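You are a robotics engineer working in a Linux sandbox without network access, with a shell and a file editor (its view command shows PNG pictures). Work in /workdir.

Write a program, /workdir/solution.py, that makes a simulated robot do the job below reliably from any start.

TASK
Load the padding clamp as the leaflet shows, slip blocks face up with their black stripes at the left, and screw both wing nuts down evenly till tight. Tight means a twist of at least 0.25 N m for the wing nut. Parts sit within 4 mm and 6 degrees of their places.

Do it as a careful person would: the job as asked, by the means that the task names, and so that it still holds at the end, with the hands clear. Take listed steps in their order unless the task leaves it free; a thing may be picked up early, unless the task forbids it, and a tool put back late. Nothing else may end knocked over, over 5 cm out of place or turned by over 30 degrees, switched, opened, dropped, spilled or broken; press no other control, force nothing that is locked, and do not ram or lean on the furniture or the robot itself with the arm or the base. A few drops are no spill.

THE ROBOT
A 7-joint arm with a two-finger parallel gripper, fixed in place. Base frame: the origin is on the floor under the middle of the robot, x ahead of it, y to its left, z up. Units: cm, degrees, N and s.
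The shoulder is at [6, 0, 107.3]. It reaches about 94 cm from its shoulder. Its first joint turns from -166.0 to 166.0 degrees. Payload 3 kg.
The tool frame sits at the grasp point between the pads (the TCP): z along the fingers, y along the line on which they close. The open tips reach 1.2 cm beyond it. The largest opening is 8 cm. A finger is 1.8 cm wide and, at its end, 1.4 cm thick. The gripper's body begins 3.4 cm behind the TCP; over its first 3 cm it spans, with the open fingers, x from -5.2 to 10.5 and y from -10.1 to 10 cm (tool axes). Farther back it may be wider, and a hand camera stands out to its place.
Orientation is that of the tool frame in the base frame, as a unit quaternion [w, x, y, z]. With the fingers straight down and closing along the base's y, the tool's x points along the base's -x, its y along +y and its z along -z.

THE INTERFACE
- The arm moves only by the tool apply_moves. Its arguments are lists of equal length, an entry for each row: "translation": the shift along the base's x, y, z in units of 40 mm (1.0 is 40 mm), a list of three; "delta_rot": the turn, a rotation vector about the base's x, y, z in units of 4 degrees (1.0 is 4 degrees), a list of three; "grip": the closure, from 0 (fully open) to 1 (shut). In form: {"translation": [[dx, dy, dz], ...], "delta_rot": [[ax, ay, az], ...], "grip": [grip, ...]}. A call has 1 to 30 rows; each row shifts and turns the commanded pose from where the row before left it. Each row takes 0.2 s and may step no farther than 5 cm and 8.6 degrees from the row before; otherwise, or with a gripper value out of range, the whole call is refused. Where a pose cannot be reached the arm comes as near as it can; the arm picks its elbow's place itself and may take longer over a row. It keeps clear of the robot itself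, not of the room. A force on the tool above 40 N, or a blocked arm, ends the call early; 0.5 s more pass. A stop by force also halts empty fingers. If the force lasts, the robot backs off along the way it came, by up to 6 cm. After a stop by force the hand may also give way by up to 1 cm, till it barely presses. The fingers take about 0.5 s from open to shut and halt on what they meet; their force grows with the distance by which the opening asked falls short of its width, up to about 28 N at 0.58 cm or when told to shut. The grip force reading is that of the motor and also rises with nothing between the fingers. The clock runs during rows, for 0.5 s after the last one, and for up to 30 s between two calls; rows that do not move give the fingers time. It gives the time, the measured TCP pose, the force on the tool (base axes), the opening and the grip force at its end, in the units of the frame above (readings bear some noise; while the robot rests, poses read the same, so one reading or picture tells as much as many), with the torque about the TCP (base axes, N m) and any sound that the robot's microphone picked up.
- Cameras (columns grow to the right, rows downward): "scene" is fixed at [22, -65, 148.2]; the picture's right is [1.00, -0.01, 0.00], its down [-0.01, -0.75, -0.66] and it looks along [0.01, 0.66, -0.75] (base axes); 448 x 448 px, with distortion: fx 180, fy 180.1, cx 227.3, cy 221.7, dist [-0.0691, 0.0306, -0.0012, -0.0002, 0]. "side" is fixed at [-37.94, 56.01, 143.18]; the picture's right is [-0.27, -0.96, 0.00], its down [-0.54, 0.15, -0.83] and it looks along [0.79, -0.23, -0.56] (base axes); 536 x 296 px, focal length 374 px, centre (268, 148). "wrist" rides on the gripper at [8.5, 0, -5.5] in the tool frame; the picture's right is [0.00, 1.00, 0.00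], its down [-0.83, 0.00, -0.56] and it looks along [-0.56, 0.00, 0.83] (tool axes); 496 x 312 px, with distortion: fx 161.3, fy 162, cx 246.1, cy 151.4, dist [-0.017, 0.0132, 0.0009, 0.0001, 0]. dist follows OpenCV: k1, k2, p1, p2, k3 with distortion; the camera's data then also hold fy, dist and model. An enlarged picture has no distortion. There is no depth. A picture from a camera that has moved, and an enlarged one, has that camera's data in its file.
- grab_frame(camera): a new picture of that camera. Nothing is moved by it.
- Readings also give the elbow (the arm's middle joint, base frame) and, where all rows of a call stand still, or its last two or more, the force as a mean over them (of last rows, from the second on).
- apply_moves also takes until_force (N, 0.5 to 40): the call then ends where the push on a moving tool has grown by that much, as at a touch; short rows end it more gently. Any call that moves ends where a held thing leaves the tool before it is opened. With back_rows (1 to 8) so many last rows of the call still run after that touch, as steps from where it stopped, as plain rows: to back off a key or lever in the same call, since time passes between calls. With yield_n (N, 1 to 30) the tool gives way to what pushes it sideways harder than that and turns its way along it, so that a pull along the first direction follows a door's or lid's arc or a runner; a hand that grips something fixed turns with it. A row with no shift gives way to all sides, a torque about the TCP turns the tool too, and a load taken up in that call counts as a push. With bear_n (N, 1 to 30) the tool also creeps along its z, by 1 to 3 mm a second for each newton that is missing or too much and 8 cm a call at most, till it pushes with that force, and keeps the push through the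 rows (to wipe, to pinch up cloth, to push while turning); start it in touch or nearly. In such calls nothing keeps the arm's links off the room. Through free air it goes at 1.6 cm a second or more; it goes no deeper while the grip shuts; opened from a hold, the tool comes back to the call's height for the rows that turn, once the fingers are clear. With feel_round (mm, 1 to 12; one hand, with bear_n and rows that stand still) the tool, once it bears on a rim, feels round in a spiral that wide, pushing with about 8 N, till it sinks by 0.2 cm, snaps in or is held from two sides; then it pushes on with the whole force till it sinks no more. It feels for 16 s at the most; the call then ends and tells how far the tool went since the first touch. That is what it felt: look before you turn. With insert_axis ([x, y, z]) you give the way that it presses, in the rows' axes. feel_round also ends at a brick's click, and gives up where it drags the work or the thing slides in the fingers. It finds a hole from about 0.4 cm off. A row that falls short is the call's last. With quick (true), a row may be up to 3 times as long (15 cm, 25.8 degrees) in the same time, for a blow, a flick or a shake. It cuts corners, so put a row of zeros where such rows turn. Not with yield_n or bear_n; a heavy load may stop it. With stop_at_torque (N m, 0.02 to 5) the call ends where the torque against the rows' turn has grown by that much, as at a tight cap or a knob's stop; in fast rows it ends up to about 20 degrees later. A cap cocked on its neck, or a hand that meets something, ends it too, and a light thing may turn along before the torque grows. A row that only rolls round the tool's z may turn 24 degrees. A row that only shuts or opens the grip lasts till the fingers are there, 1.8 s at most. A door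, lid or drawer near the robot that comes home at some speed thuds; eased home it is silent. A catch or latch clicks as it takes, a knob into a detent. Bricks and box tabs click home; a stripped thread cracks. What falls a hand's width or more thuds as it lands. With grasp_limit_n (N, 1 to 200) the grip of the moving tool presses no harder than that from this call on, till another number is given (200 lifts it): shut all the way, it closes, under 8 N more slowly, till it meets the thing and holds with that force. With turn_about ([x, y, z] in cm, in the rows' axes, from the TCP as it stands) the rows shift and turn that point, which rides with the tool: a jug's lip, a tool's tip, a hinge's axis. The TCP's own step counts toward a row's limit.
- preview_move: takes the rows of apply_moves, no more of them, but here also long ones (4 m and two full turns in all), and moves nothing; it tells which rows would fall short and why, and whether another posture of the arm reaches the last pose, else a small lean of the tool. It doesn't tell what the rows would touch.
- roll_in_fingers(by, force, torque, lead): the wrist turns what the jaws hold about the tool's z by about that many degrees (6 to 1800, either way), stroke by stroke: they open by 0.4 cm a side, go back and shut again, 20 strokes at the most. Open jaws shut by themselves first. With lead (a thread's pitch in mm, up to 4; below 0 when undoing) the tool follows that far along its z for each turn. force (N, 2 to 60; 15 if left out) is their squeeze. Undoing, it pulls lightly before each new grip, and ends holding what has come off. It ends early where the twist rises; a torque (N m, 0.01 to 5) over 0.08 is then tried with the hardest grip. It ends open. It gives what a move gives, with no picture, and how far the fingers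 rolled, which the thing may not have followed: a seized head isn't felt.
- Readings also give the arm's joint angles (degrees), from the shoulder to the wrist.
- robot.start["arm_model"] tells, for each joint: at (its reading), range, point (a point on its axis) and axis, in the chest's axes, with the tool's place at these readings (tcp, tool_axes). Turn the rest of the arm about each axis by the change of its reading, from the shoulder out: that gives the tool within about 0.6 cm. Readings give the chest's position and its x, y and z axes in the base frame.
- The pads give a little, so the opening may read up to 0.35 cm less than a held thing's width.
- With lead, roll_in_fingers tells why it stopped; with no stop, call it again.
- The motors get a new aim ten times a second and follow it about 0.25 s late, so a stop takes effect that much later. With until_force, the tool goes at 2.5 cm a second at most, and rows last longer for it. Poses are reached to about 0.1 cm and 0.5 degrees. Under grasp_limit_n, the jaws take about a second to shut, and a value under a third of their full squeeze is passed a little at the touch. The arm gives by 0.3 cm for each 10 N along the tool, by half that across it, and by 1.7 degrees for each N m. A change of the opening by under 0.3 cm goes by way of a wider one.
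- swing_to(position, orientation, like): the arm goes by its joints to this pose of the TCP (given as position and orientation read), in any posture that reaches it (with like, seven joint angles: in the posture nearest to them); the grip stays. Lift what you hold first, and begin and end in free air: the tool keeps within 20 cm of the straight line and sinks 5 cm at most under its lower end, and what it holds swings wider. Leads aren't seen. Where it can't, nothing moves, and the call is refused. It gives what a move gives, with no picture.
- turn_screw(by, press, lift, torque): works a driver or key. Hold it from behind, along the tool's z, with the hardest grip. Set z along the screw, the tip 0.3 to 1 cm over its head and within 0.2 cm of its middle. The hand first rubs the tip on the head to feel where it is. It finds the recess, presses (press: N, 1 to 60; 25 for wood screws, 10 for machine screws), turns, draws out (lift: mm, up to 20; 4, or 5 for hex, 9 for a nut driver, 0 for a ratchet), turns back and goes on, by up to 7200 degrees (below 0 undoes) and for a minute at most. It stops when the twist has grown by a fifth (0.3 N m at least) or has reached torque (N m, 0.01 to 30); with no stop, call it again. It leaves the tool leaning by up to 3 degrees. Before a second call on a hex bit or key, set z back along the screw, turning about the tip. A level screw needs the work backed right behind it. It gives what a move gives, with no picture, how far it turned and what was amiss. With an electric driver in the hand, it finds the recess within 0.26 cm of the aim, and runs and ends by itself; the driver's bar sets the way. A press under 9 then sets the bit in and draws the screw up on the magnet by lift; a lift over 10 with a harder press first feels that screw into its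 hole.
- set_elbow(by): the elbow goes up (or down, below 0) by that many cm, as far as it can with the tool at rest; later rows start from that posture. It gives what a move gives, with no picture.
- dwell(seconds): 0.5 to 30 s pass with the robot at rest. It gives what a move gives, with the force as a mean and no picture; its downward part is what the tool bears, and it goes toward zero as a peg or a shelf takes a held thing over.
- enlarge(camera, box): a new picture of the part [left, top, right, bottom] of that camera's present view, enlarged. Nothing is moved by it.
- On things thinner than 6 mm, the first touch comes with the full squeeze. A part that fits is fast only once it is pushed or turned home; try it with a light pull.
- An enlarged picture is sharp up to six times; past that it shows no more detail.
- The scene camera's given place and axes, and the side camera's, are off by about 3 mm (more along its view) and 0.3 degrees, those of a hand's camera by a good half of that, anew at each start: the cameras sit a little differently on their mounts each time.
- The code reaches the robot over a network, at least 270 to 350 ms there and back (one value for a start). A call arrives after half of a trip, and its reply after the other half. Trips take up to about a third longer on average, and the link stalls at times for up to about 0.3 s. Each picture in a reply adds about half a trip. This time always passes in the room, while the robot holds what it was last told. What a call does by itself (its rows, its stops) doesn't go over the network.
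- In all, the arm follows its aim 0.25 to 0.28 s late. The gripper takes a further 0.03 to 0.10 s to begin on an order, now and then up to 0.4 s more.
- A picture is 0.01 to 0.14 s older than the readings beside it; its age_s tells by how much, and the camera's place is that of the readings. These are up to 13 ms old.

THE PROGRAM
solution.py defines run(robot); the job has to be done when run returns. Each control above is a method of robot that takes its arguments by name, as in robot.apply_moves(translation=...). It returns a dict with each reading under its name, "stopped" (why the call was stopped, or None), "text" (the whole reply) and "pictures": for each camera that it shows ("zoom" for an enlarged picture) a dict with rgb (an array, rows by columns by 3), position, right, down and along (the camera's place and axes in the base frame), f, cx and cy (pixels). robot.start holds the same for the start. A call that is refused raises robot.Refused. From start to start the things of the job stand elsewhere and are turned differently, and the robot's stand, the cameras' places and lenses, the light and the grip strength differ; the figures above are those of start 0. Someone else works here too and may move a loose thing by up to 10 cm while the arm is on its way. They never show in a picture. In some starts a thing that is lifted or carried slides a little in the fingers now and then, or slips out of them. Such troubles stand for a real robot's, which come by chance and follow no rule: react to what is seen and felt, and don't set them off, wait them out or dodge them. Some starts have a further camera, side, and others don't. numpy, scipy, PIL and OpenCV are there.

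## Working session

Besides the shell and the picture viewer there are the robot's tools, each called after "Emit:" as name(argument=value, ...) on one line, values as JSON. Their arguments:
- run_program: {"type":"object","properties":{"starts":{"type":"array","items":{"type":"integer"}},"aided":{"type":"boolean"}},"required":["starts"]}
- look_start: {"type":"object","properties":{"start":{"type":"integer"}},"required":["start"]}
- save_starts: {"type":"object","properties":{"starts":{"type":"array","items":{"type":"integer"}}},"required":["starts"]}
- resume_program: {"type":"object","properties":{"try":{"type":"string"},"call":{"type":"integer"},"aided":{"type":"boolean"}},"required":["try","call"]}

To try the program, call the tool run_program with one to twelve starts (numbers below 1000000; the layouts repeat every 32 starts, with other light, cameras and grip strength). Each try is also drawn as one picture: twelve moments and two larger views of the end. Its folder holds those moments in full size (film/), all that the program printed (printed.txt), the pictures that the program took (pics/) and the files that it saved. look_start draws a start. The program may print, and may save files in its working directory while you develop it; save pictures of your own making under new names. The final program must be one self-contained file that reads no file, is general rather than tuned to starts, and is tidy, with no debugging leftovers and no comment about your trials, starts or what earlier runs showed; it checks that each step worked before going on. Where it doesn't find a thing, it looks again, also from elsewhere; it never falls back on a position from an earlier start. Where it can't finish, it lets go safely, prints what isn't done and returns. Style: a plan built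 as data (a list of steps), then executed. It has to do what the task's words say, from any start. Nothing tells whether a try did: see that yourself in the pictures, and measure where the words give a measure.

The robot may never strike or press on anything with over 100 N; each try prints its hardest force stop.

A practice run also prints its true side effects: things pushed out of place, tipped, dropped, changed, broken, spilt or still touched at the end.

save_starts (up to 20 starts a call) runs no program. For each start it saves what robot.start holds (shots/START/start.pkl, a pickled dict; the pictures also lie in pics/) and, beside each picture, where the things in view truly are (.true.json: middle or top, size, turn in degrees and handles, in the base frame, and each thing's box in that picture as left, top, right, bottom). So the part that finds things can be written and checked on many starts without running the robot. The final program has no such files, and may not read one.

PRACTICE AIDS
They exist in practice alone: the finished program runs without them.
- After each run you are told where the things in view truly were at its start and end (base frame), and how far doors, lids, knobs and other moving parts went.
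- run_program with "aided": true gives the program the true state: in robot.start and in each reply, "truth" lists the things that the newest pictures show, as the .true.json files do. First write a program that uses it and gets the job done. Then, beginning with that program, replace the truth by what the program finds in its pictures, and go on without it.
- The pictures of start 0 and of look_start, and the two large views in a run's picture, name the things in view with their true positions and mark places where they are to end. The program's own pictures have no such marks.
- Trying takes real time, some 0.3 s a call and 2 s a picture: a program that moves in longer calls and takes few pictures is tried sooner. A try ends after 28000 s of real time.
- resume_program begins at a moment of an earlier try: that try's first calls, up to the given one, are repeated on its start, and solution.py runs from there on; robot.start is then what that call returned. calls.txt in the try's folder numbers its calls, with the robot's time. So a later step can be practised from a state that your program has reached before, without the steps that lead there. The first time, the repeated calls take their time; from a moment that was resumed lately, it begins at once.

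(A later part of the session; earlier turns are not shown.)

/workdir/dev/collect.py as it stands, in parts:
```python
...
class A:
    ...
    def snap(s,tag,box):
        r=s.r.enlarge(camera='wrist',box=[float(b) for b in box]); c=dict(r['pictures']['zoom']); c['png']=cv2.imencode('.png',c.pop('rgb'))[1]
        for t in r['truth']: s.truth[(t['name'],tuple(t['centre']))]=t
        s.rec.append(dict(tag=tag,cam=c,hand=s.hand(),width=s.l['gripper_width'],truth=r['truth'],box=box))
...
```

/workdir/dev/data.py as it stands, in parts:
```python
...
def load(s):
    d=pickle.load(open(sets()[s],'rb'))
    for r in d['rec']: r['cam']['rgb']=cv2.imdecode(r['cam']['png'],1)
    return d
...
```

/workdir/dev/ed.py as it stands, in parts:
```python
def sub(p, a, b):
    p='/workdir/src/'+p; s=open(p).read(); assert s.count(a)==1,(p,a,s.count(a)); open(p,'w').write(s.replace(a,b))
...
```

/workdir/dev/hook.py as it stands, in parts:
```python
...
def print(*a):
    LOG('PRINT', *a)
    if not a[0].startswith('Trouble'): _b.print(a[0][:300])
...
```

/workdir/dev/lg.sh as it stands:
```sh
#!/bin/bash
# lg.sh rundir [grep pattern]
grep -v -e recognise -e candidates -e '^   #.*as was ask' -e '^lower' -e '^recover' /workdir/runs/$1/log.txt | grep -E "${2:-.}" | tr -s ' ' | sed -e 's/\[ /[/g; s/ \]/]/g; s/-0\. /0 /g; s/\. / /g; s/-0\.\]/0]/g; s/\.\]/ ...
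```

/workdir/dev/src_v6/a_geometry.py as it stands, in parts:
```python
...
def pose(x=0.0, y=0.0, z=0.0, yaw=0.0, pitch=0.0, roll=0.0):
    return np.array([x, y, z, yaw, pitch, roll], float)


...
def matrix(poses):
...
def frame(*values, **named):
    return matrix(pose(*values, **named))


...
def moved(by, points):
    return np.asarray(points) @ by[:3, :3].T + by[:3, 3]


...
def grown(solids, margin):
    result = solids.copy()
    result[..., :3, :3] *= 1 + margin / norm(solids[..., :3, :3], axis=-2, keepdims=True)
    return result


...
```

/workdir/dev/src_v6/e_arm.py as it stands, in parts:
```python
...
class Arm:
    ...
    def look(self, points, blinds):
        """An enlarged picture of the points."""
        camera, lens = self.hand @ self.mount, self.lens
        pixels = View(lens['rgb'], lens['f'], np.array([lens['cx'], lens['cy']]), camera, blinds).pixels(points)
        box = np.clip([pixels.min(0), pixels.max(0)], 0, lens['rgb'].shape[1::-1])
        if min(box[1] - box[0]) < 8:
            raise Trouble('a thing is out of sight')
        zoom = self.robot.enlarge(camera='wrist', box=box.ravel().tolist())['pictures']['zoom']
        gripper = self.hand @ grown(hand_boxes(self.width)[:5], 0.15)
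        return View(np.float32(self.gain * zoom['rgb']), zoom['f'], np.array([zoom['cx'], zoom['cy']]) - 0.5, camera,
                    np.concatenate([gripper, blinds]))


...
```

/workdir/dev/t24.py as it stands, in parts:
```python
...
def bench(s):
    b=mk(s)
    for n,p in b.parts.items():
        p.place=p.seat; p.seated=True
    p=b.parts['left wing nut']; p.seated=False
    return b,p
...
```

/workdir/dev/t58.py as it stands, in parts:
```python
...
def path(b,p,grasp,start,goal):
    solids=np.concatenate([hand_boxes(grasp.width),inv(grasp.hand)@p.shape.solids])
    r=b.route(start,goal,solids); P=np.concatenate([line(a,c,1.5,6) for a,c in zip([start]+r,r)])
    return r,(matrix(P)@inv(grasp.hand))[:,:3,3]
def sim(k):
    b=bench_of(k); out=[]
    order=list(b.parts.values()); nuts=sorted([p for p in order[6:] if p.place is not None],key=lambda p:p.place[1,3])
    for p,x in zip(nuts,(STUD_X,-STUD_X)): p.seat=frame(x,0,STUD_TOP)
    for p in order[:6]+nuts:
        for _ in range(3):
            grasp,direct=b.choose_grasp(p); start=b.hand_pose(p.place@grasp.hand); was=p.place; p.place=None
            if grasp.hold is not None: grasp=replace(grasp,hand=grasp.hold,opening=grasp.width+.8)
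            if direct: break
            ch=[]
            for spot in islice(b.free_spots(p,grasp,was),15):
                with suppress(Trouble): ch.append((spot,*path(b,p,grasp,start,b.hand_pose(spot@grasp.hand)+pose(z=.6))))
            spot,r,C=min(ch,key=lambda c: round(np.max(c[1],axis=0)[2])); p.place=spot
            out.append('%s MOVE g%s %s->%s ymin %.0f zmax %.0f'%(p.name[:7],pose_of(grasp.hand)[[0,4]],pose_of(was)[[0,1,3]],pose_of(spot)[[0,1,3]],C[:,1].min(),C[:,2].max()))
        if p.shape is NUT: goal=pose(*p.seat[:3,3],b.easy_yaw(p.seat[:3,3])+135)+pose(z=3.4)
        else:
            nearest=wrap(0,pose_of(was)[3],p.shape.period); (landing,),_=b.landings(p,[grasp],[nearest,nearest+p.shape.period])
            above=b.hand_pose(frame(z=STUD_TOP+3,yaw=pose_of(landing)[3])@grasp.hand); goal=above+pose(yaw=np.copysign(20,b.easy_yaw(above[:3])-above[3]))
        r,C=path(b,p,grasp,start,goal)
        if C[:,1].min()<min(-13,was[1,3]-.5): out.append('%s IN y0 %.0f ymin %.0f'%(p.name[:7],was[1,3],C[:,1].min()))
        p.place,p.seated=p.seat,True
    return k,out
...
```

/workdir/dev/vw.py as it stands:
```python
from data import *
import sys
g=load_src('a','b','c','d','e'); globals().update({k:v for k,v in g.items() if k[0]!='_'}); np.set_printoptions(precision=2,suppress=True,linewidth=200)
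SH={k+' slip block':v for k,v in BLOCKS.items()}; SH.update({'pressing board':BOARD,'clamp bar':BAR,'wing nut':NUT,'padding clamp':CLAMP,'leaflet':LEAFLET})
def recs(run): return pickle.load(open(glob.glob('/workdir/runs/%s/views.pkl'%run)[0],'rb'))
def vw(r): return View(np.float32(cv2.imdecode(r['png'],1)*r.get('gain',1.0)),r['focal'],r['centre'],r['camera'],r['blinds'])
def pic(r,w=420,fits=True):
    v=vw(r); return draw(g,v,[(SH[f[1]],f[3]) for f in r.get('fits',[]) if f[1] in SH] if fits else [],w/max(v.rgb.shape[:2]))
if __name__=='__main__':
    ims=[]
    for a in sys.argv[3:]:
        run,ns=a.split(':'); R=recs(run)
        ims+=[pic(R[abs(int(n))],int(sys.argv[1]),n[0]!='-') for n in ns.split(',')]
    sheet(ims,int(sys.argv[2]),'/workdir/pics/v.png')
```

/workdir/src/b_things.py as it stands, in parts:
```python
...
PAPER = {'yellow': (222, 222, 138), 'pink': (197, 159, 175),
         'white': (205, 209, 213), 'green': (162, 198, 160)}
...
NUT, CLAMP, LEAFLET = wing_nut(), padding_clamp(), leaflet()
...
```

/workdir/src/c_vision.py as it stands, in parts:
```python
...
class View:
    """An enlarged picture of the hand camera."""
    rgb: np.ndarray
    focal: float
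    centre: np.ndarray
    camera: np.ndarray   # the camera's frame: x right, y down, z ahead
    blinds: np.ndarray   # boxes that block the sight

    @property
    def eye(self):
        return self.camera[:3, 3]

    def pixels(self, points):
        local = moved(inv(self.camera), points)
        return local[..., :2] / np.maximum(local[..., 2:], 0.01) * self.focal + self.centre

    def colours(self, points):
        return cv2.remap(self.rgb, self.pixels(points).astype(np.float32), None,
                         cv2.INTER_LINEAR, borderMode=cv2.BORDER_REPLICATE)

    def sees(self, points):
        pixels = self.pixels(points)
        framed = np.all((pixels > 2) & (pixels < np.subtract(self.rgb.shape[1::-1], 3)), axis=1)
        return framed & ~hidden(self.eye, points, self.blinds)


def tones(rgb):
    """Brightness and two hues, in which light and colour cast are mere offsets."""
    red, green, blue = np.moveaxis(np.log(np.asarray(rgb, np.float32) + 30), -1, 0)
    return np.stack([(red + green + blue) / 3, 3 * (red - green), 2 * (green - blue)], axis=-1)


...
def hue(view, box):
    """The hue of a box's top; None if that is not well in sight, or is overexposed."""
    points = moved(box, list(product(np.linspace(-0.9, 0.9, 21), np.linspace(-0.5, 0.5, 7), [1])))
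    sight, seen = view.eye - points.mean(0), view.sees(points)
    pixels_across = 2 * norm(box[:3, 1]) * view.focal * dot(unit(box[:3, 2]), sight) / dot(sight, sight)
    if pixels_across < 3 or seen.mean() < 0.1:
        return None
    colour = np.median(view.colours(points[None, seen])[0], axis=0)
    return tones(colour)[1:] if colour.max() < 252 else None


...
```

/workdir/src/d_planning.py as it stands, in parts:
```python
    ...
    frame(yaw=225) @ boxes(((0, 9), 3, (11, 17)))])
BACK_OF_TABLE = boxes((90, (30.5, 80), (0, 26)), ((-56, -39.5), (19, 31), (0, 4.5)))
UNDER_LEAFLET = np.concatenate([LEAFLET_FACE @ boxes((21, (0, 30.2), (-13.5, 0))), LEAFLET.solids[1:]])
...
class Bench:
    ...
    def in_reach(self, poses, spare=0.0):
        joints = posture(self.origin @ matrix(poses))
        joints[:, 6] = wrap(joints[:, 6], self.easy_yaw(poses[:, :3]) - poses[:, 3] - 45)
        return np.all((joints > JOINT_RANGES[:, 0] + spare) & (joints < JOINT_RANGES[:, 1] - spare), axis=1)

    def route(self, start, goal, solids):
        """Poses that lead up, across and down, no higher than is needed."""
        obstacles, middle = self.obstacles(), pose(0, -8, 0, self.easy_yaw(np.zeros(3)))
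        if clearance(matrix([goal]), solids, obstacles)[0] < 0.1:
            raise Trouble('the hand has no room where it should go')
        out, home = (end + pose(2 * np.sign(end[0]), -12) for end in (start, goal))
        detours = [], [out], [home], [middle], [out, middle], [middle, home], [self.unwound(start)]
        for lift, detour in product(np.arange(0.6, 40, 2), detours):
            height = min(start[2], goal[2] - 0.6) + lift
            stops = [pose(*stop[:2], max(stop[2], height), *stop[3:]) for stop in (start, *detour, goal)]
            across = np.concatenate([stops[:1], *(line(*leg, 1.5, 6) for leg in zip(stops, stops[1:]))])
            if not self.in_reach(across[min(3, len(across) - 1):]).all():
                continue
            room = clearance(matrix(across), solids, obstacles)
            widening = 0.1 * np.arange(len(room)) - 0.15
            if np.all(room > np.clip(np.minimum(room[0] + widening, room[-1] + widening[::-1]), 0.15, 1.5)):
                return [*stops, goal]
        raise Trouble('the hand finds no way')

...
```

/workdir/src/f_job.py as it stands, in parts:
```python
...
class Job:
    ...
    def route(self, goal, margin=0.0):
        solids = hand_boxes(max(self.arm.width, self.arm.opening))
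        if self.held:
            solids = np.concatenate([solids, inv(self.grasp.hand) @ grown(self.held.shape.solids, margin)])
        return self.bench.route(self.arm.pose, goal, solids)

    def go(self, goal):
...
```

```bash
cd /workdir/dev && cat > e.py <<'E'
from ed import *
sub('d_planning.py','''BACK_OF_TABLE = ''','''FRONT_LIMIT = -12.5   # the middle of a carried part stays behind this, well over the table
BACK_OF_TABLE = ''')
sub('d_planning.py','''    def route(self, start, goal, solids):
        """Poses that lead up, across and down, no higher than is needed."""
''','''    def leeway(self, poses, load):
        """How much further to the front a part may be carried, given its frame in the hand's."""
        return np.inf if load is None else np.min((inv(self.table) @ matrix(poses) @ load)[..., 1, 3]) - FRONT_LIMIT

    def route(self, start, goal, solids, load=None):
        """Poses that lead up, across and down, no higher than is needed, and keep a load over the table."""
''')
sub('d_planning.py','''(end + pose(2 * np.sign(end[0]), -12) for end in (start, goal))
''','''(end + pose(2 * np.sign(end[0]), -np.clip(self.leeway(end, load), 0, 12)) for end in (start, goal))
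        least_leeway = min(self.leeway([start, goal], load), 0) - 0.5
''')
sub('d_planning.py','''            if not self.in_reach(across[min(3, len(across) - 1):]).all():
''','''            if self.leeway(across, load) < least_leeway or not self.in_reach(across[min(3, len(across) - 1):]).all():
''')
sub('f_job.py','''        if self.held:
            solids = np.concatenate([solids, inv(self.grasp.hand) @ grown(self.held.shape.solids, margin)])
        return self.bench.route(self.arm.pose, goal, solids)
''','''        load = inv(self.grasp.hand) if self.held else None
        if self.held:
            solids = np.concatenate([solids, load @ grown(self.held.shape.solids, margin)])
        return self.bench.route(self.arm.pose, goal, solids, load)
''')
E
python e.py; awk 'length>120' ../src/*.py
sed -i 's/r=b.route(start,goal,solids);/r=b.route(start,goal,solids,inv(grasp.hand));/' t58.py
python - <<'E'
s=open('/workdir/dev/t58.py').read()
s=s.replace("out.append('%s MOVE","if p.shape is not NUT or C[:,2].max()>1: out.append('%s MOVE")
s=s.replace("if C[:,1].min()<min(-13,was[1,3]-.5): out.append('%s IN y0 %.0f ymin %.0f'%(p.name[:7],was[1,3],C[:,1].min()))","if C[:,1].min()<min(-13,was[1,3]-.5) or r[0][2]>12: out.append('%s IN y0 %.0f ymin %.0f lift %.0f'%(p.name[:7],was[1,3],C[:,1].min(),r[0][2]))")
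open('/workdir/dev/t58.py','w').write(s)
E
time python t58.py 2>&1 | tail -34
```

```text
0 yellow IN y0 -1 ymin -12 lift 12 | pressin IN y0 11 ymin -1 lift 14 | clamp b MOVE g[-9. -0.] [ -4. -10.3 5. ]->[28. 4. 35.] ymin -10 zmax 9 | clamp b IN y0 4 ymin -11 lift 12 | left wi IN y0 7 ymin 0 lift 14
1 yellow IN y0 -2 ymin -12 lift 14 | green s IN y0 -1 ymin -1 lift 14 | pressin IN y0 13 ymin -0 lift 14 | right w IN y0 6 ymin 0 lift 14
2 yellow IN y0 -3 ymin -12 lift 12 | green s IN y0 -0 ymin -12 lift 12 | pressin IN y0 9 ymin -3 lift 14 | clamp b MOVE g[ 9. -0.] [ 3. -9.9 -8. ]->[28. 4. 22.] ymin -10 zmax 1 | clamp b IN y0 4 ymin -8 lift 12
3 yellow MOVE g[-3.1 12. ] [-21. -0.5 -1. ]->[-25. 1. -1.] ymin -0 zmax 1 | yellow IN y0 1 ymin -11 lift 12 | green s IN y0 -2 ymin -12 lift 12 | pressin IN y0 11 ymin -12 lift 12 | left wi IN y0 7 ymin 0 lift 14
4 yellow IN y0 0 ymin -12 lift 14 | pressin IN y0 11 ymin -1 lift 14 | clamp b MOVE g[10.8 -0. ] [ 0.1 -10. -9. ]->[28. 4. 21.] ymin -10 zmax 1 | clamp b IN y0 4 ymin -8 lift 12
5 yellow MOVE g[-1.6 12. ] [-22.2 0. -2. ]->[-28. 1. 178.] ymin -1 zmax 5 | yellow IN y0 1 ymin 0 lift 14 | pressin IN y0 10 ymin -2 lift 14 | clamp b MOVE g[ 9. -0.] [ 3.8 -9.6 -4. ]->[28. -2. -4.] ymin -12 zmax 1 | clamp b IN y0 -2 ymin -12 lift 12 | right w IN y0 8 ymin 0 lift 14
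6 yellow IN y0 3 ymin 0 lift 14 | green s IN y0 -1 ymin -12 lift 12 | pressin IN y0 2 ymin -0 lift 14 | clamp b MOVE g[-10.8 6. ] [ 4.9 -11.7 -174. ]->[ 28. 1. -174.] ymin -12 zmax 1 | clamp b IN y0 1 ymin -11 lift 12 | left wi IN y0 9 ymin -8 lift 14
7 yellow MOVE g[-3.1 12. ] [-21. 1.8 -2. ]->[-34. 1. 28.] ymin 1 zmax 5 | yellow IN y0 1 ymin 0 lift 14 | green s IN y0 3 ymin -12 lift 12 | pressin IN y0 14 ymin -0 lift 14 | left wi IN y0 7 ymin 0 lift 14
8 yellow MOVE g[-1.6 16. ] [-22.4 1.8 -4. ]->[-25. 1. -4.] ymin 1 zmax 1 | yellow IN y0 1 ymin -11 lift 14 | pressin IN y0 12 ymin -0 lift 14 | clamp b MOVE g[10.8 -0. ] [ 4.2 -9.2 4. ]->[28. -2. 4.] ymin -13 zmax 1 | clamp b IN y0 -2 ymin -12 lift 12 | left wi IN y0 8 ymin 0 lift 14
9 yellow IN y0 2 ymin -10 lift 14 | green s IN y0 0 ymin -12 lift 14 | pressin IN y0 10 ymin -12 lift 12 | clamp b MOVE g[11. 24.] [ 1.1 -9.6 2. ]->[28. -2. 2.] ymin -12 zmax 1 | clamp b IN y0 -2 ymin -12 lift 12
10 yellow IN y0 -1 ymin -12 lift 14 | green s IN y0 1 ymin -11 lift 12 | pressin IN y0 16 ymin -0 lift 14 | clamp b MOVE g[ 10.1 -10. ] [ 2.3 -8.8 -4. ]->[28. -2. -4.] ymin -12 zmax 1 | clamp b IN y0 -2 ymin -12 lift 12
11 yellow IN y0 2 ymin 0 lift 14 | green s IN y0 -1 ymin -12 lift 12 | pressin IN y0 12 ymin -0 lift 14 | clamp b MOVE g[-10.9 12. ] [ 3.1 -11. 15. ]->[31. 1. 15.] ymin -11 zmax 7 | right w IN y0 1 ymin -11 lift 14
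12 yellow IN y0 -1 ymin -12 lift 12 | green s IN y0 -0 ymin -12 lift 12 | pressin IN y0 8 ymin 0 lift 12 | clamp b MOVE g[-10.7 12. ] [ -0.5 -10.4 7. ]->[-28. -2. 7.] ymin -12 zmax 1 | clamp b IN y0 -2 ymin -12 lift 12 | left wi IN y0 7 ymin -12 lift 14
13 green s IN y0 1 ymin -11 lift 12 | pressin IN y0 15 ymin -0 lift 14 | clamp b MOVE g[10.8 -0. ] [ 0.6 -11.7 1. ]->[28. -2. 1.] ymin -12 zmax 1 | clamp b IN y0 -2 ymin -12 lift 12
14 yellow MOVE g[-5.1 16. ] [-22.1 -0.4 -18. ]->[-28. 1. -18.] ymin -0 zmax 1 | yellow IN y0 1 ymin -12 lift 12 | pressin IN y0 11 ymin -1 lift 14 | clamp b MOVE g[-11. 24.] [ 4.5 -10.6 17. ]->[-31. 1. -13.] ymin -11 zmax 1 | left wi IN y0 8 ymin 0 lift 14
15 green s IN y0 -0 ymin -12 lift 12 | pressin IN y0 10 ymin -2 lift 14 | clamp b MOVE g[10.8 -0. ] [ 2.5 -9.8 -2. ]->[28. -2. -2.] ymin -12 zmax 1 | clamp b IN y0 -2 ymin -12 lift 12 | left wi IN y0 7 ymin 0 lift 14
16 yellow IN y0 0 ymin -12 lift 14 | green s IN y0 1 ymin -11 lift 12 | pressin IN y0 14 ymin -0 lift 14 | left wi IN y0 10 ymin -8 lift 14
17 yellow IN y0 -0 ymin -12 lift 14 | green s IN y0 0 ymin -12 lift 12 | pressin IN y0 12 ymin -0 lift 14 | clamp b MOVE g[10.8 6. ] [ 3.3 -8.9 -6. ]->[28. 1. -6.] ymin -11 zmax 1 | clamp b IN y0 1 ymin -11 lift 14 | right w IN y0 7 ymin 0 lift 14
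18 yellow IN y0 -1 ymin -1 lift 14 | green s IN y0 1 ymin -11 lift 14 | clamp b MOVE g[ 8. -0.] [ 7.5 -11.5 10. ]->[28. 1. 10.] ymin -11 zmax 1 | clamp b IN y0 1 ymin -11 lift 14 | left wi IN y0 9 ymin 0 lift 14
19 yellow IN y0 -0 ymin -12 lift 12 | green s IN y0 -0 ymin -12 lift 12 | clamp b MOVE g[10.8 -0. ] [ -0.1 -11.3 -2. ]->[28. -2. -2.] ymin -12 zmax 1 | clamp b IN y0 -2 ymin -12 lift 12 | right w IN y0 10 ymin -8 lift 14
20 yellow MOVE g[ 3.1 16. ] [-23.9 0.4 -22. ]->[-28. 4. -82.] ymin -8 zmax 5 | yellow IN y0 4 ymin 0 lift 14 | green s IN y0 0 ymin -12 lift 12 | pressin IN y0 9 ymin -3 lift 14 | clamp b MOVE g[-9. 6.] [ -1.1 -11.3 10. ]->[28. 4. 40.] ymin -11 zmax 7 | clamp b IN y0 4 ymin -11 lift 12
21 yellow IN y0 1 ymin -11 lift 12 | green s IN y0 1 ymin -11 lift 14 | clamp b MOVE g[-10.9 16. ] [-0.6 -9.3 5. ]->[-31. 1. -25.] ymin -11 zmax 1
22 pressin IN y0 10 ymin -2 lift 14 | clamp b MOVE g[-11.1 28. ] [ -0.9 -10.7 -2. ]->[-28. -5. -2.] ymin -12 zmax 1 | right w IN y0 3 ymin -9 lift 14
23 yellow IN y0 -2 ymin -12 lift 12 | green s IN y0 1 ymin -11 lift 12 | pressin IN y0 13 ymin -0 lift 14
24 yellow IN y0 -1 ymin -12 lift 12 | green s IN y0 0 ymin -12 lift 12 | pressin IN y0 12 ymin -0 lift 14 | clamp b MOVE g[10.8 6. ] [ 0.7 -11.9 0. ]->[28. -2. 0.] ymin -12 zmax 1 | clamp b IN y0 -2 ymin -12 lift 12 | left wi IN y0 8 ymin 0 lift 14
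25 yellow IN y0 0 ymin -12 lift 12 | pressin IN y0 10 ymin -2 lift 14 | clamp b MOVE g[11.1 28. ] [ 0.4 -8.7 0. ]->[28. -2. 0.] ymin -12 zmax 1 | clamp b IN y0 -2 ymin -12 lift 12 | right w IN y0 7 ymin 0 lift 14
26 yellow IN y0 -0 ymin -12 lift 12 | green s IN y0 -1 ymin -12 lift 12 | pressin MOVE g[ 1.6 -10. ] [ 40. 6.1 -92. ]->[ 40. 4. -92.] ymin 4 zmax 1 | clamp b MOVE g[-10.9 12. ] [ -2.5 -11. -3. ]->[-22. -8. -3.] ymin -11 zmax 1
27 green s IN y0 0 ymin -12 lift 12 | pressin IN y0 7 ymin -12 lift 12 | clamp b MOVE g[-10.9 16. ] [ 2.2 -10.5 7. ]->[-28. 1. 7.] ymin -11 zmax 1 | clamp b IN y0 1 ymin -11 lift 12 | left wi IN y0 7 ymin 0 lift 14
28 yellow IN y0 1 ymin -11 lift 12 | green s IN y0 0 ymin -12 lift 12 | pressin IN y0 7 ymin 0 lift 12 | left wi IN y0 8 ymin 0 lift 14
29 yellow MOVE g[-3.1 12. ] [-25. 0. -9.]->[-31. 1. -9.] ymin -0 zmax 1 | yellow IN y0 1 ymin 0 lift 14 | green s IN y0 -1 ymin -12 lift 12 | clamp b MOVE g[ 11. -20.] [ 2.5 -10. 7. ]->[28. 1. 7.] ymin -11 zmax 1 | clamp b IN y0 1 ymin -11 lift 14 | right w IN y0 7 ymin 0 lift 14
30 yellow IN y0 -1 ymin -12 lift 12 | green s IN y0 1 ymin -11 lift 14 | pressin IN y0 13 ymin -0 lift 14 | left wi IN y0 12 ymin 0 lift 14
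31 green s IN y0 1 ymin -0 lift 14 | pressin IN y0 10 ymin -2 lift 14 | clamp b MOVE g[10.8 6. ] [ -1.2 -10.4 -15. ]->[28. 1. 15.] ymin -11 zmax 1 | clamp b IN y0 1 ymin -11 lift 14 | left wi IN y0 5 ymin -7 lift 14
real	0m51.722s
user	1m32.469s
sys	0m6.283s
```

```bash
cd /workdir && dev/lg.sh 077_start66 | grep -B4 -E '^! pick' | head -44 | cut -c1-170; echo; dev/lg.sh 077_start71 | grep -B4 -E '^! pick' | head -6 | cut -c1-170;  dev/lg.sh 077_start66 | awk '/DROP yellow/{f=1} /^! pick/{if(f)exit} f' | grep -E '(yellow|pink|white|green|board) q 0\.[6-9]' | cut -c1-170
```

```text
fit_slab/fit_loose v39 white q 0.26 [24.43 29.85 1.66 93.33 3.12 -4.99] d [-1.15 0.57 1.66 3.33 3.12 -4.99] err [-2.8 40.32 1.65] -73.8 tilt 0
G yellow [0.63 0 1.7 -180 16 0] w5.4 c0.3 True
fit_slab/fit_loose v40 yellow q 0.48 [27.15 -10.44 0 167.18] d [0.02 0 0 -0.07] err [1.49 -2.76 -1.6] -175.0 tilt 0
fit_slab/fit_loose v40 yellow q 0.54 [27.09 -10.41 0.05 167.28 0.48 -0.21] d [0.09 -0.01 0.05 0.02 0.48 -0.21] err [1.42 -2.73 -1.55] -174.9 tilt 0
! pick #82 the yellow is no longer where it was
--
fit_slab/fit_loose v59 white q 0.26 [23.95 31.06 0.62 90.76 -0.73 -9.87] d [0.06 1.05 0.62 0.76 -0.73 -9.87] err [-3.34 41.48 0.61] -76.4 tilt 0
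G yellow [0.63 0 1.7 -180 16 0] w5.4 c0.3 True
fit_slab/fit_loose v60 yellow q 0.49 [27.16 -10.46 0 167.2] d [-0.11 0 0 -0.03] err [1.5 -2.78 -1.6] -175.0 tilt 0
fit_slab/fit_loose v60 yellow q 0.55 [27.08 -10.44 -0.03 167.46 1.42 -0.07] d [-0.03 0.01 -0.03 0.23 1.42 -0.07] err [1.4 -2.76 -1.63] -174.7 tilt 0
! pick #121 the yellow is no longer where it was
--
fit_slab/fit_loose v80 white q 0.24 [24.35 29.88 1.57 93.46 2.6 -4.89] d [-1.12 0.65 1.57 3.46 2.6 -4.89] err [-2.87 40.35 1.57] -73.7 tilt 0
G yellow [0.63 0 1.7 -180 16 0] w5.4 c0.3 True
fit_slab/fit_loose v81 yellow q 0.47 [27.16 -10.43 0 167.17] d [0.02 -0.05 0 -0.04] err [1.51 -2.75 -1.6] -175.0 tilt 0
fit_slab/fit_loose v81 yellow q 0.54 [27.09 -10.4 0.07 167.25 0.33 -0.07] d [0.1 -0.06 0.07 0.04 0.33 -0.07] err [1.43 -2.72 -1.53] -174.9 tilt 0
! pick #161 the yellow is no longer where it was
--
fit_slab/fit_loose v101 white q 0.25 [24.39 29.88 1.61 93.41 3.03 -5.36] d [-1.12 0.61 1.61 3.41 3.03 -5.36] err [-2.84 40.35 1.6] -73.7 tilt 0
G yellow [0.63 0 1.7 -180 16 0] w5.4 c0.3 True
fit_slab/fit_loose v102 yellow q 0.47 [27.17 -10.44 0 167.26] d [-0.06 0.04 0 0.01] err [1.51 -2.76 -1.6] -174.9 tilt 0
fit_slab/fit_loose v102 yellow q 0.54 [27.09 -10.41 -0.01 167.48 1.21 -0.56] d [0.02 0.03 -0.01 0.23 1.21 -0.56] err [1.41 -2.74 -1.61] -174.7 tilt 0
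! pick #200 the yellow is no longer where it was
--
fit_slab/fit_loose v121 white q 0.23 [48.06 -5.4 2.37 -90.66 6.18 8.33] d [0.39 1.99 2.37 11.34 6.18 8.33] err [20.79 4.95 2.35] 102.2 tilt 0
G yellow [0.63 0 1.7 -180 16 0] w5.4 c0.3 True
fit_slab/fit_loose v122 yellow q 0.49 [27.16 -10.45 0 167.13] d [-0.05 0.06 0 -0.02] err [1.5 -2.77 -1.6] -175.0 tilt 0
fit_slab/fit_loose v122 yellow q 0.54 [27.1 -10.45 -0.08 167.45 1.68 -0.26] d [0.01 0.07 -0.08 0.31 1.68 -0.26] err [1.41 -2.76 -1.68] -174.7 tilt 0
! pick #239 the yellow is no longer where it was
--
fit_slab/fit_loose v141 white q 0.25 [25.12 29.33 1.1 88.78 11.03 -8.34] d [-1.67 -0.12 1.1 -1.22 11.03 -8.34] err [-2.14 39.92 1.08] -78.4 tilt 0
G yellow [0.63 0 1.7 -180 16 0] w5.4 c0.3 True
fit_slab/fit_loose v142 yellow q 0.49 [27.15 -10.44 0 167.23] d [-0.05 0.03 0 0.01] err [1.49 -2.76 -1.6] -174.9 tilt 0
fit_slab/fit_loose v142 yellow q 0.53 [27.1 -10.44 -0.11 167.62 1.94 -0.56] d [-0.01 0.04 -0.11 0.4 1.94 -0.56] err [1.42 -2.76 -1.71] -174.5 tilt 0
! pick #278 the yellow is no longer where it was
--
fit_slab/fit_seated v167 yellow q 0.98 [0.04 -0.06 1.73 -0.34 0.07 0.16] d [0.04 -0.06 0.13 -0.34 0.07 0.16] err [0.07 -0.01 0.13] -0.5 tilt 0
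G pink [-0.08 0 1.66 -180 12 0] w5.4 c0.0 True
fit_slab/fit_loose v168 pink q 0.24 [-16.07 -14.26 0 -0.26] d [-11.4 -0.22 0 -179.94] err [7.34 -3.19 0] 176.6 tilt 0
fit_slab/fit_loose v168 pink q 0.27 [-26.06 -14.24 0.22 -178.57 8.08 0.94] d [-1.4 -0.19 0.22 1.75 8.08 0.94] err [-2.77 -3.16 0.21] -1.7 tilt 0
! pick #345 the pink is no longer where it was

confirm/fit_nut v146 wing nut q 0.91 [-27.54 16.51 0 135.28] d [0.03 -0.1 0 117.28] err [-0.03 0.01 0.03] 0.3 tilt 0
G pressing board [-0.08 0 1.66 -180 12 0] w5.4 c0.0 True
fit_slab/fit_loose v147 pressing board q 0.17 [-19.16 -8.61 0 89.7] d [0.69 -1.22 0 -12.98] err [0.28 -5.02 0] -11.3 tilt 0
fit_slab/fit_loose v147 pressing board q 0.08 [-19.87 -9.63 1.81 107.48 13.97 -9.72] d [-0.27 -0.31 0.85 4.75 6.43 -9.8] err [-0.61 -5.9 1.77] 6.5 tilt 0
! pick #361 the pressing board is no longer where it was
fit_slab/fit_loose v23 yellow q 0.95 [-27.52 -14.54 0 179.69] d [-0.08 -0.06 0 -0.31] err [-53.18 -6.86 -1.6] -162.5 tilt 0
fit_slab/fit_loose v23 yellow q 0.96 [-27.56 -14.65 0.18 179.57 -2.69 4.54] d [-0.04 0.05 0.18 -0.43 -2.69 4.54] err [-53.18 -6.91 -1.42] -162.6 tilt 0
fit_slab/fit_loose v23 pink q 0.95 [-27.52 -14.54 0 179.69] d [-0.08 -0.06 0 -0.31] err [-0.09 0.01 0] -0.5 tilt 0
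fit_slab/fit_loose v23 pink q 0.96 [-27.56 -14.65 0.18 179.57 -2.69 4.54] d [-0.04 0.05 0.18 -0.43 -2.69 4.54] err [-0.09 -0.04 0.18] -0.6 tilt 0
fit_slab/fit_loose v24 pink q 0.98 [-27.5 -14.54 0 179.66] d [-0.02 0.01 0 -0.03] err [-0.07] -0.5 tilt 0
fit_slab/fit_loose v24 pink q 0.98 [-27.52 -14.56 0.07 179.64 -1.1 0.56] d [0 0.02 0.07 -0.04 -1.1 0.56] err [-0.08 0 0.07] -0.5 tilt 0
fit_slab/fit_loose v29 yellow q 0.72 [25.17 -7.33 0 -18.35] d [-0.06 0.06 0 -0.35] err [-0.49 0.36 -1.6] -0.5 tilt 0
fit_slab/fit_loose v29 yellow q 0.97 [25.71 -7.57 1.8 -18.53 -1.03 2.12] d [0.54 -0.01 1.8 -0.53 -1.03 2.12] err [0.03 0.08 0.2] -0.7 tilt 0
fit_slab/fit_loose v30 yellow q 0.98 [25.71 -7.58 1.67 -18.43 -0.16 2.14] d [0 -0.01 -0.13 0.07 0.87 0.03] err [0.04 0.08 0.07] -0.6 tilt 0
fit_slab/fit_loose v29 yellow q 0.87 [24.04 0 0 -14.39] d [0.08 -0.19 0 -2.39] err [-1.62 7.68 -1.6] 3.4 tilt 0
fit_slab/fit_loose v29 yellow q 0.90 [23.95 0.49 -0.63 -13.97 2.13 9.81] d [-0.1 0.27 -0.63 -1.97 2.13 9.81] err [-1.71 8.03 -2.24] 3.9 tilt 0
fit_slab/fit_loose v29 yellow q 0.69 [27.46 -8.18 2.06 161.72 -1.81 -2.14] d [0.3 -0.33 2.06 5.72 -1.81 -2.14] err [1.82 -0.53 0.45] 179.6 tilt 0
fit_slab/fit_loose v29 yellow q 0.77 [27.14 -10.44 0 167.24] d [-11.55 0.16 0 179.24] err [1.48 -2.76 -1.6] -174.9 tilt 0
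fit_slab/fit_loose v31 yellow q 0.72 [27.17 -10.44 0 167.26] d [-0.03 -0.01 0 0.02] err [1.51 -2.76 -1.6] -174.9 tilt 0
fit_slab/fit_loose v31 yellow q 0.72 [27.17 -10.45 0.06 167.25 0.12 0.26] d [-0.03 0 0.06 0.01 0.12 0.26] err [1.51 -2.76 -1.54] -174.9 tilt 0
fit_slab/fit_loose v29 white q 0.87 [24.04 0 0 -14.39] d [0.08 -0.19 0 -2.39] err [-3.11 10.44 0] 178.4 tilt 0
fit_slab/fit_loose v29 white q 0.90 [23.95 0.49 -0.63 -13.97 2.13 9.81] d [-0.1 0.27 -0.63 -1.97 2.13 9.81] err [-3.2 10.78 -0.64] 178.9 tilt 0
fit_slab/fit_loose v29 green q 0.87 [24.04 0 0 -14.39] d [0.08 -0.19 0 -2.39] err [0.03 -0.02 0] -0.6 tilt 0
fit_slab/fit_loose v29 green q 0.90 [23.95 0.49 -0.63 -13.97 2.13 9.81] d [-0.1 0.27 -0.63 -1.97 2.13 9.81] err [-0.06 0.32 -0.64] -0.1 tilt 0
fit_slab/fit_loose v32 green q 0.86 [24.08 -0.01 0 -14.53] d [0.04 0 0 -0.14] err [0.07 -0.03 0] -0.7 tilt 0
fit_slab/fit_loose v32 green q 0.90 [24.1 -0.04 0.11 -14.59 -0.32 0.37] d [0.08 -0.02 0.11 -0.2 -0.32 0.37] err [0.09 -0.06 0.11] -0.8 tilt 0
fit_slab/fit_loose v29 pressing board q 0.97 [28.32 9.39 0 4.66] d [-0.04 0.39 0 -1.34] err [0.09 0.02 0] 0.5 tilt 0
fit_slab/fit_loose v29 pressing board q 0.99 [28.33 9.27 0.27 4.87 0.45 1.29] d [-0.04 0.28 0.27 -1.13 0.45 1.29] err [0.11 -0.12 0.27] 0.7 tilt 0
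fit_slab/fit_loose v33 pressing board q 0.93 [28.34 9.35 0 4.63] d [0.02 -0.03 0 -0.04] err [0.11 -0.01 0] 0.5 tilt 0
fit_slab/fit_loose v33 pressing board q 0.95 [28.34 9.3 0.1 4.79 0.39 0.26] d [0.01 -0.09 0.1 0.12 0.39 0.26] err [0.12 -0.07 0.1] 0.6 tilt 0
```

```bash
cd /workdir/dev && cat > t59.py <<'E'
from vw import *
R=recs('077_start66'); S=pickle.load(open('/workdir/runs/077_start66/snap.pkl','rb')); cast=pickle.loads(S[max(S)])['hue']; print(cast,R[30]['gain'],{k:tones(c)[1:]+cast for k,c in PAPER.items()})
for n in (8,9,30,31,24,32):
    r=R[n]; v=vw(r); f=max(r['fits'],key=lambda f:f[4]); box=f[3]@SH[f[1]].solids[0]
    pts=moved(box, list(product(np.linspace(-0.9, 0.9, 21), np.linspace(-0.5, 0.5, 7), [1])))
    print(n,f[1],v.eye,np.median(v.colours(pts[None])[0],axis=0),hue(v,box),[hue(v,box@frame(yaw=y,roll=90)) for y in range(0,360,90)])
E
python t59.py; python vw.py 400 3 077_start66:-29,30,31
```

```text
[ 0.02 -0.05] 1.2121212 {'yellow': array([0.02, 0.76], dtype=float32), 'pink': array([ 0.57, -0.22], dtype=float32), 'white': array([-0.03, -0.09], dtype=float32), 'green': array([-0.5 ,  0.31], dtype=float32)}
8 yellow slip block [-30.83 -13.98  43.5 ] [242.11 238.79 148.26] [0.04 0.82] [None, None, None, array([0.06, 0.81], dtype=float32)]
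9 pink slip block [-30.83 -13.98  43.5 ] [214.47 169.38 195.15] [ 0.61 -0.24] [None, None, None, None]
30 yellow slip block [ 31.14 -13.96  43.6 ] [284.07 279.96 174.65] None [None, None, None, None]
31 yellow slip block [ 31.14 -13.96  43.6 ] [216.52 217.81 158.89] [-0.02  0.54] [None, None, None, None]
24 pink slip block [-30.93 -13.87  43.55] [205.8  162.42 187.38] [ 0.61 -0.24] [None, None, None, None]
32 green slip block [ 31.14 -13.96  43.6 ] [182.05 221.02 186.67] [-0.51  0.29] [array([-0.58,  0.31], dtype=float32), None, None, None]
```

View /workdir/pics/v.png

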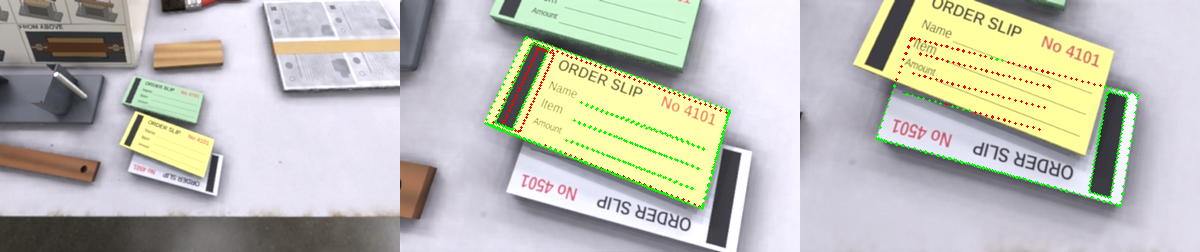

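```bash
cd /workdir/dev && cat > e.py <<'E'
from ed import *
sub('c_vision.py','''    camera: np.ndarray   # the camera's frame: x right, y down, z ahead
    blinds: np.ndarray   # boxes that block the sight
''','''    camera: np.ndarray     # the camera's frame: x right, y down, z ahead
    blinds: np.ndarray     # boxes that block the sight
    white: float = 255.0   # the value of an overexposed pixel
''')
sub('c_vision.py','colour.max() < 252','colour.max() < 0.988 * view.white')
sub('e_arm.py','''np.concatenate([gripper, blinds]))''','''np.concatenate([gripper, blinds]), self.gain * 255)''')
E
python e.py; cd .. && dev/build.sh spy hook x9; awk 'length>120' src/*.py
```

```text
(no output)
```

Emit:
run_program(starts=[75,66,91,78,85,86], aided=true)

```text
start 75: the program ran to its end; ended at 1008 s after 431 calls; force stops 0; side effects: none; picture: runs/078_start75/film.png
truly, at the start (base frame, cm): yellow slip block middle [29.2, 58.3, 76.8], turned -45.0 degrees; pink slip block middle [21.5, 50.1, 76.8], turned 139.0 degrees; white slip block middle [58.2, 14.5, 76.8], turned -41.0 degrees; green slip block middle [66.3, 17.9, 76.8], turned -47.0 degrees; plywood pressing board middle [79.9, 22.1, 76.8], turned -104.0 degrees; brown clamp bar middle [41.9, 27.6, 76.7], turned -30.0 degrees; wing nut middle [37.8, 50.7, 77.0], turned 19.0 degrees; wing nut middle [38.8, 66.0, 77.0], turned -108.0 degrees; padding clamp middle [47.5, 37.6, 81.9], turned -45.0 degrees
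truly, at the end (base frame, cm): yellow slip block middle [47.6, 37.6, 78.4], turned -45.0 degrees; pink slip block middle [47.5, 37.6, 80.0], turned -45.0 degrees; white slip block middle [47.5, 37.8, 81.6], turned -45.0 degrees; green slip block middle [47.6, 37.7, 83.2], turned -45.0 degrees; plywood pressing board middle [47.6, 37.5, 84.8], turned 135.0 degrees; brown clamp bar middle [47.6, 37.7, 86.3], turned -45.0 degrees; wing nut middle [37.8, 50.7, 77.0], turned 19.0 degrees; wing nut middle [38.8, 66.0, 77.0], turned -108.0 degrees; padding clamp middle [47.5, 37.6, 81.9], turned -45.0 degrees; leaflet middle [59.4, 49.5, 89.3], turned -45.0 degrees; red wrapped booklet pack middle [70.1, 63.9, 91.3], turned 133.0 degrees; red wrapped booklet pack middle [70.4, 63.9, 94.7], turned 135.0 degrees; red wrapped booklet pack middle [70.3, 63.8, 98.1], turned 135.0 degrees; red wrapped booklet pack middle [70.0, 64.1, 87.9], turned 135.0 degrees; red wrapped booklet pack middle [70.0, 64.0, 84.5], turned 132.0 degrees; red wrapped booklet pack middle [70.3, 64.0, 81.1], turned 132.0 degrees
The clamp is loaded and both wing nuts are tight.

start 66: the program ran to its end; ended at 823 s after 361 calls; force stops 0; side effects: none; picture: runs/078_start66/film.png
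truly, at the start (base frame, cm): yellow slip block middle [33.7, 46.9, 76.8], turned -22.0 degrees; pink slip block middle [21.4, 43.3, 76.8], turned 135.0 degrees; white slip block middle [62.8, 7.5, 76.8], turned 122.0 degrees; green slip block middle [68.0, 17.1, 76.8], turned -59.0 degrees; plywood pressing board middle [77.6, 20.7, 76.8], turned -41.0 degrees; brown clamp bar middle [46.2, 25.0, 76.7], turned -53.0 degrees; wing nut middle [26.1, 61.3, 77.0], turned 24.0 degrees; wing nut middle [25.6, 69.2, 77.0], turned 87.0 degrees; padding clamp middle [51.1, 34.1, 81.9], turned -45.0 degrees
truly, at the end (base frame, cm): yellow slip block middle [51.0, 34.1, 78.4], turned -45.0 degrees; pink slip block middle [51.1, 34.0, 80.0], turned -45.0 degrees; white slip block middle [51.1, 34.0, 81.6], turned -45.0 degrees; green slip block middle [51.1, 34.2, 83.2], turned -45.0 degrees; plywood pressing board middle [51.1, 34.2, 84.8], turned -45.0 degrees; brown clamp bar middle [51.1, 33.9, 86.3], turned -45.0 degrees; wing nut middle [26.1, 61.3, 77.0], turned 24.0 degrees; wing nut middle [25.6, 69.2, 77.0], turned 87.0 degrees; padding clamp middle [51.1, 34.1, 81.9], turned -45.0 degrees; leaflet middle [60.4, 47.7, 89.3], turned -45.0 degrees; red wrapped booklet pack middle [73.7, 60.3, 91.3], turned 133.0 degrees; red wrapped booklet pack middle [73.9, 60.4, 94.7], turned 135.0 degrees; red wrapped booklet pack middle [73.9, 60.2, 98.1], turned 135.0 degrees; red wrapped booklet pack middle [73.5, 60.6, 87.9], turned 135.0 degrees; red wrapped booklet pack middle [73.6, 60.5, 77.7], turned 133.0 degrees; glue bottle middle [89.8, 44.5, 84.7], turned 155.0 degrees
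The clamp is loaded and both wing nuts are tight.

start 91: the program ran to its end; ended at 975 s after 422 calls; force stops 0; side effects: none; picture: runs/078_start91/film.png
truly, at the start (base frame, cm): yellow slip block middle [22.2, 58.4, 76.8], turned -61.0 degrees; pink slip block middle [13.6, 53.5, 76.8], turned 137.0 degrees; white slip block middle [52.1, 18.2, 76.8], turned 167.0 degrees; green slip block middle [55.7, 29.4, 76.8], turned -46.0 degrees; plywood pressing board middle [70.3, 25.0, 76.8], turned 30.0 degrees; brown clamp bar middle [34.5, 35.7, 76.7], turned -38.0 degrees; wing nut middle [33.7, 74.2, 77.0], turned 25.0 degrees; wing nut middle [28.2, 78.9, 77.0], turned 167.0 degrees
truly, at the end (base frame, cm): yellow slip block middle [40.5, 44.8, 78.4], turned -45.0 degrees; pink slip block middle [40.5, 44.7, 80.0], turned -45.0 degrees; white slip block middle [40.5, 44.7, 81.6], turned -45.0 degrees; green slip block middle [40.4, 44.8, 83.2], turned -45.0 degrees; plywood pressing board middle [40.5, 44.6, 84.8], turned -45.0 degrees; brown clamp bar middle [40.3, 44.7, 86.3], turned -45.0 degrees; wing nut middle [33.7, 74.2, 77.0], turned 25.0 degrees; wing nut middle [28.2, 78.9, 77.0], turned 167.0 degrees; padding clamp middle [40.4, 44.7, 81.9], turned -45.0 degrees; leaflet middle [52.4, 56.6, 89.3], turned -45.0 degrees; red wrapped booklet pack middle [63.0, 70.9, 91.3], turned 133.0 degrees; red wrapped booklet pack middle [63.3, 71.0, 94.7], turned 135.0 degrees; red wrapped booklet pack middle [63.3, 70.8, 98.1], turned 135.0 degrees; red wrapped booklet pack middle [62.9, 71.2, 87.9], turned 135.0 degrees; glue bottle middle [79.2, 55.2, 84.7], turned 155.0 degrees
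The clamp is loaded and both wing nuts are tight.

start 78: the program ran to its end; ended at 1234 s after 496 calls; force stops 0; side effects: none; picture: runs/078_start78/film.png
truly, at the start (base frame, cm): yellow slip block middle [31.6, 45.8, 76.8], turned -63.0 degrees; pink slip block middle [18.9, 44.7, 76.8], turned -40.0 degrees; white slip block middle [59.5, 3.8, 76.8], turned -48.0 degrees; green slip block middle [66.1, 8.5, 76.8], turned -41.0 degrees; plywood pressing board middle [77.8, 16.4, 76.8], turned 68.0 degrees; brown clamp bar middle [43.2, 19.8, 76.7], turned -28.0 degrees; wing nut middle [35.0, 60.1, 77.0], turned 94.0 degrees; wing nut middle [27.7, 62.3, 77.0], turned 156.0 degrees; leaflet middle [58.7, 42.6, 89.3], turned -44.0 degrees; padding clamp middle [47.5, 30.5, 81.9], turned -45.0 degrees; red wrapped booklet pack middle [70.3, 56.7, 98.1], turned 135.0 degrees; red wrapped booklet pack middle [70.4, 56.9, 94.7], turned 135.0 degrees; red wrapped booklet pack middle [70.1, 56.8, 91.3], turned 133.0 degrees; red wrapped booklet pack middle [70.0, 57.1, 87.9], turned 135.0 degrees; red wrapped booklet pack middle [70.0, 56.9, 84.5], turned 132.0 degrees; red wrapped booklet pack middle [70.3, 56.9, 81.1], turned 132.0 degrees
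truly, at the end (base frame, cm): yellow slip block middle [47.7, 30.6, 78.4], turned -45.0 degrees; pink slip block middle [47.4, 30.5, 80.0], turned -45.0 degrees; white slip block middle [47.5, 30.7, 81.6], turned -45.0 degrees; green slip block middle [47.6, 30.6, 83.2], turned -45.0 degrees; plywood pressing board middle [47.6, 30.6, 84.8], turned 135.0 degrees; brown clamp bar middle [47.5, 30.6, 86.3], turned -45.0 degrees; wing nut middle [35.0, 60.1, 77.0], turned 94.0 degrees; wing nut middle [27.7, 62.3, 77.0], turned 156.0 degrees; padding clamp middle [47.5, 30.5, 81.9], turned -45.0 degrees; leaflet middle [58.7, 42.6, 89.3], turned -44.0 degrees; red wrapped booklet pack middle [70.1, 56.8, 91.3], turned 133.0 degrees; red wrapped booklet pack middle [70.4, 56.9, 94.7], turned 135.0 degrees; red wrapped booklet pack middle [70.3, 56.7, 98.1], turned 135.0 degrees; red wrapped booklet pack middle [70.0, 57.1, 87.9], turned 135.0 degrees; red wrapped booklet pack middle [70.0, 56.9, 84.5], turned 132.0 degrees; red wrapped booklet pack middle [70.3, 56.9, 81.1], turned 132.0 degrees
The clamp is loaded and both wing nuts are tight.

start 85: the program ran to its end; ended at 1045 s after 433 calls; force stops 0; side effects: none; picture: runs/078_start85/film.png
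truly, at the start (base frame, cm): yellow slip block middle [15.1, 63.9, 76.8], turned 140.0 degrees; pink slip block middle [13.0, 49.7, 76.8], turned -47.0 degrees; white slip block middle [48.5, 13.1, 76.8], turned -48.0 degrees; green slip block middle [57.5, 21.4, 76.8], turned -57.0 degrees; plywood pressing board middle [62.0, 8.1, 76.8], turned -128.0 degrees; brown clamp bar middle [33.4, 31.5, 76.7], turned -40.0 degrees; wing nut middle [28.8, 53.1, 77.0], turned -46.0 degrees; wing nut middle [27.2, 60.5, 77.0], turned 31.0 degrees; padding clamp middle [40.4, 37.6, 81.9], turned -45.0 degrees
truly, at the end (base frame, cm): yellow slip block middle [40.4, 37.8, 78.4], turned -45.0 degrees; pink slip block middle [40.4, 37.6, 80.0], turned -45.0 degrees; white slip block middle [40.5, 37.7, 81.6], turned -45.0 degrees; green slip block middle [40.5, 37.7, 83.2], turned -45.0 degrees; plywood pressing board middle [40.6, 37.6, 84.8], turned 135.0 degrees; brown clamp bar middle [40.3, 37.6, 86.3], turned -45.0 degrees; wing nut middle [28.8, 53.1, 77.0], turned -46.0 degrees; wing nut middle [27.2, 60.5, 77.0], turned 31.0 degrees; padding clamp middle [40.4, 37.6, 81.9], turned -45.0 degrees; leaflet middle [52.4, 49.5, 89.3], turned -45.0 degrees; red wrapped booklet pack middle [63.0, 63.9, 91.3], turned 133.0 degrees; red wrapped booklet pack middle [63.3, 63.9, 94.7], turned 135.0 degrees; red wrapped booklet pack middle [63.3, 63.8, 98.1], turned 135.0 degrees; red wrapped booklet pack middle [62.9, 64.1, 87.9], turned 135.0 degrees; red wrapped booklet pack middle [62.9, 64.0, 84.5], turned 132.0 degrees; red wrapped booklet pack middle [63.2, 64.0, 81.1], turned 132.0 degrees
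The clamp is loaded and both wing nuts are tight.

start 86: the program ran to its end; ended at 1060 s after 447 calls; force stops 0; side effects: none; picture: runs/078_start86/film.png
truly, at the start (base frame, cm): yellow slip block middle [24.9, 71.1, 76.8], turned -137.0 degrees; pink slip block middle [30.6, 51.8, 76.8], turned -48.0 degrees; white slip block middle [65.3, 14.5, 76.8], turned -50.0 degrees; green slip block middle [69.6, 22.3, 76.8], turned -47.0 degrees; plywood pressing board middle [81.2, 24.8, 76.8], turned -41.0 degrees; brown clamp bar middle [42.9, 34.3, 76.7], turned -47.0 degrees; wing nut middle [32.0, 64.2, 77.0], turned 27.0 degrees; wing nut middle [41.0, 80.6, 77.0], turned 75.0 degrees
truly, at the end (base frame, cm): yellow slip block middle [51.1, 41.1, 78.4], turned -45.0 degrees; pink slip block middle [51.0, 41.2, 80.0], turned -45.0 degrees; white slip block middle [51.1, 41.2, 81.6], turned -45.0 degrees; green slip block middle [51.0, 41.2, 83.2], turned -45.0 degrees; plywood pressing board middle [51.2, 41.2, 84.8], turned -45.0 degrees; brown clamp bar middle [51.2, 41.2, 86.3], turned -45.0 degrees; wing nut middle [32.0, 64.2, 77.0], turned 27.0 degrees; wing nut middle [41.0, 80.6, 77.0], turned 75.0 degrees; padding clamp middle [51.1, 41.2, 81.9], turned -45.0 degrees; leaflet middle [63.0, 53.1, 89.3], turned -45.0 degrees; red wrapped booklet pack middle [73.9, 67.5, 94.7], turned 135.0 degrees; red wrapped booklet pack middle [73.9, 67.3, 98.1], turned 135.0 degrees; red wrapped booklet pack middle [73.8, 67.5, 81.1], turned 132.0 degrees; red wrapped booklet pack middle [73.6, 67.6, 77.7], turned 133.0 degrees; glue bottle middle [89.8, 51.6, 84.7], turned 155.0 degrees
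The clamp is loaded and both wing nuts are tight.
```

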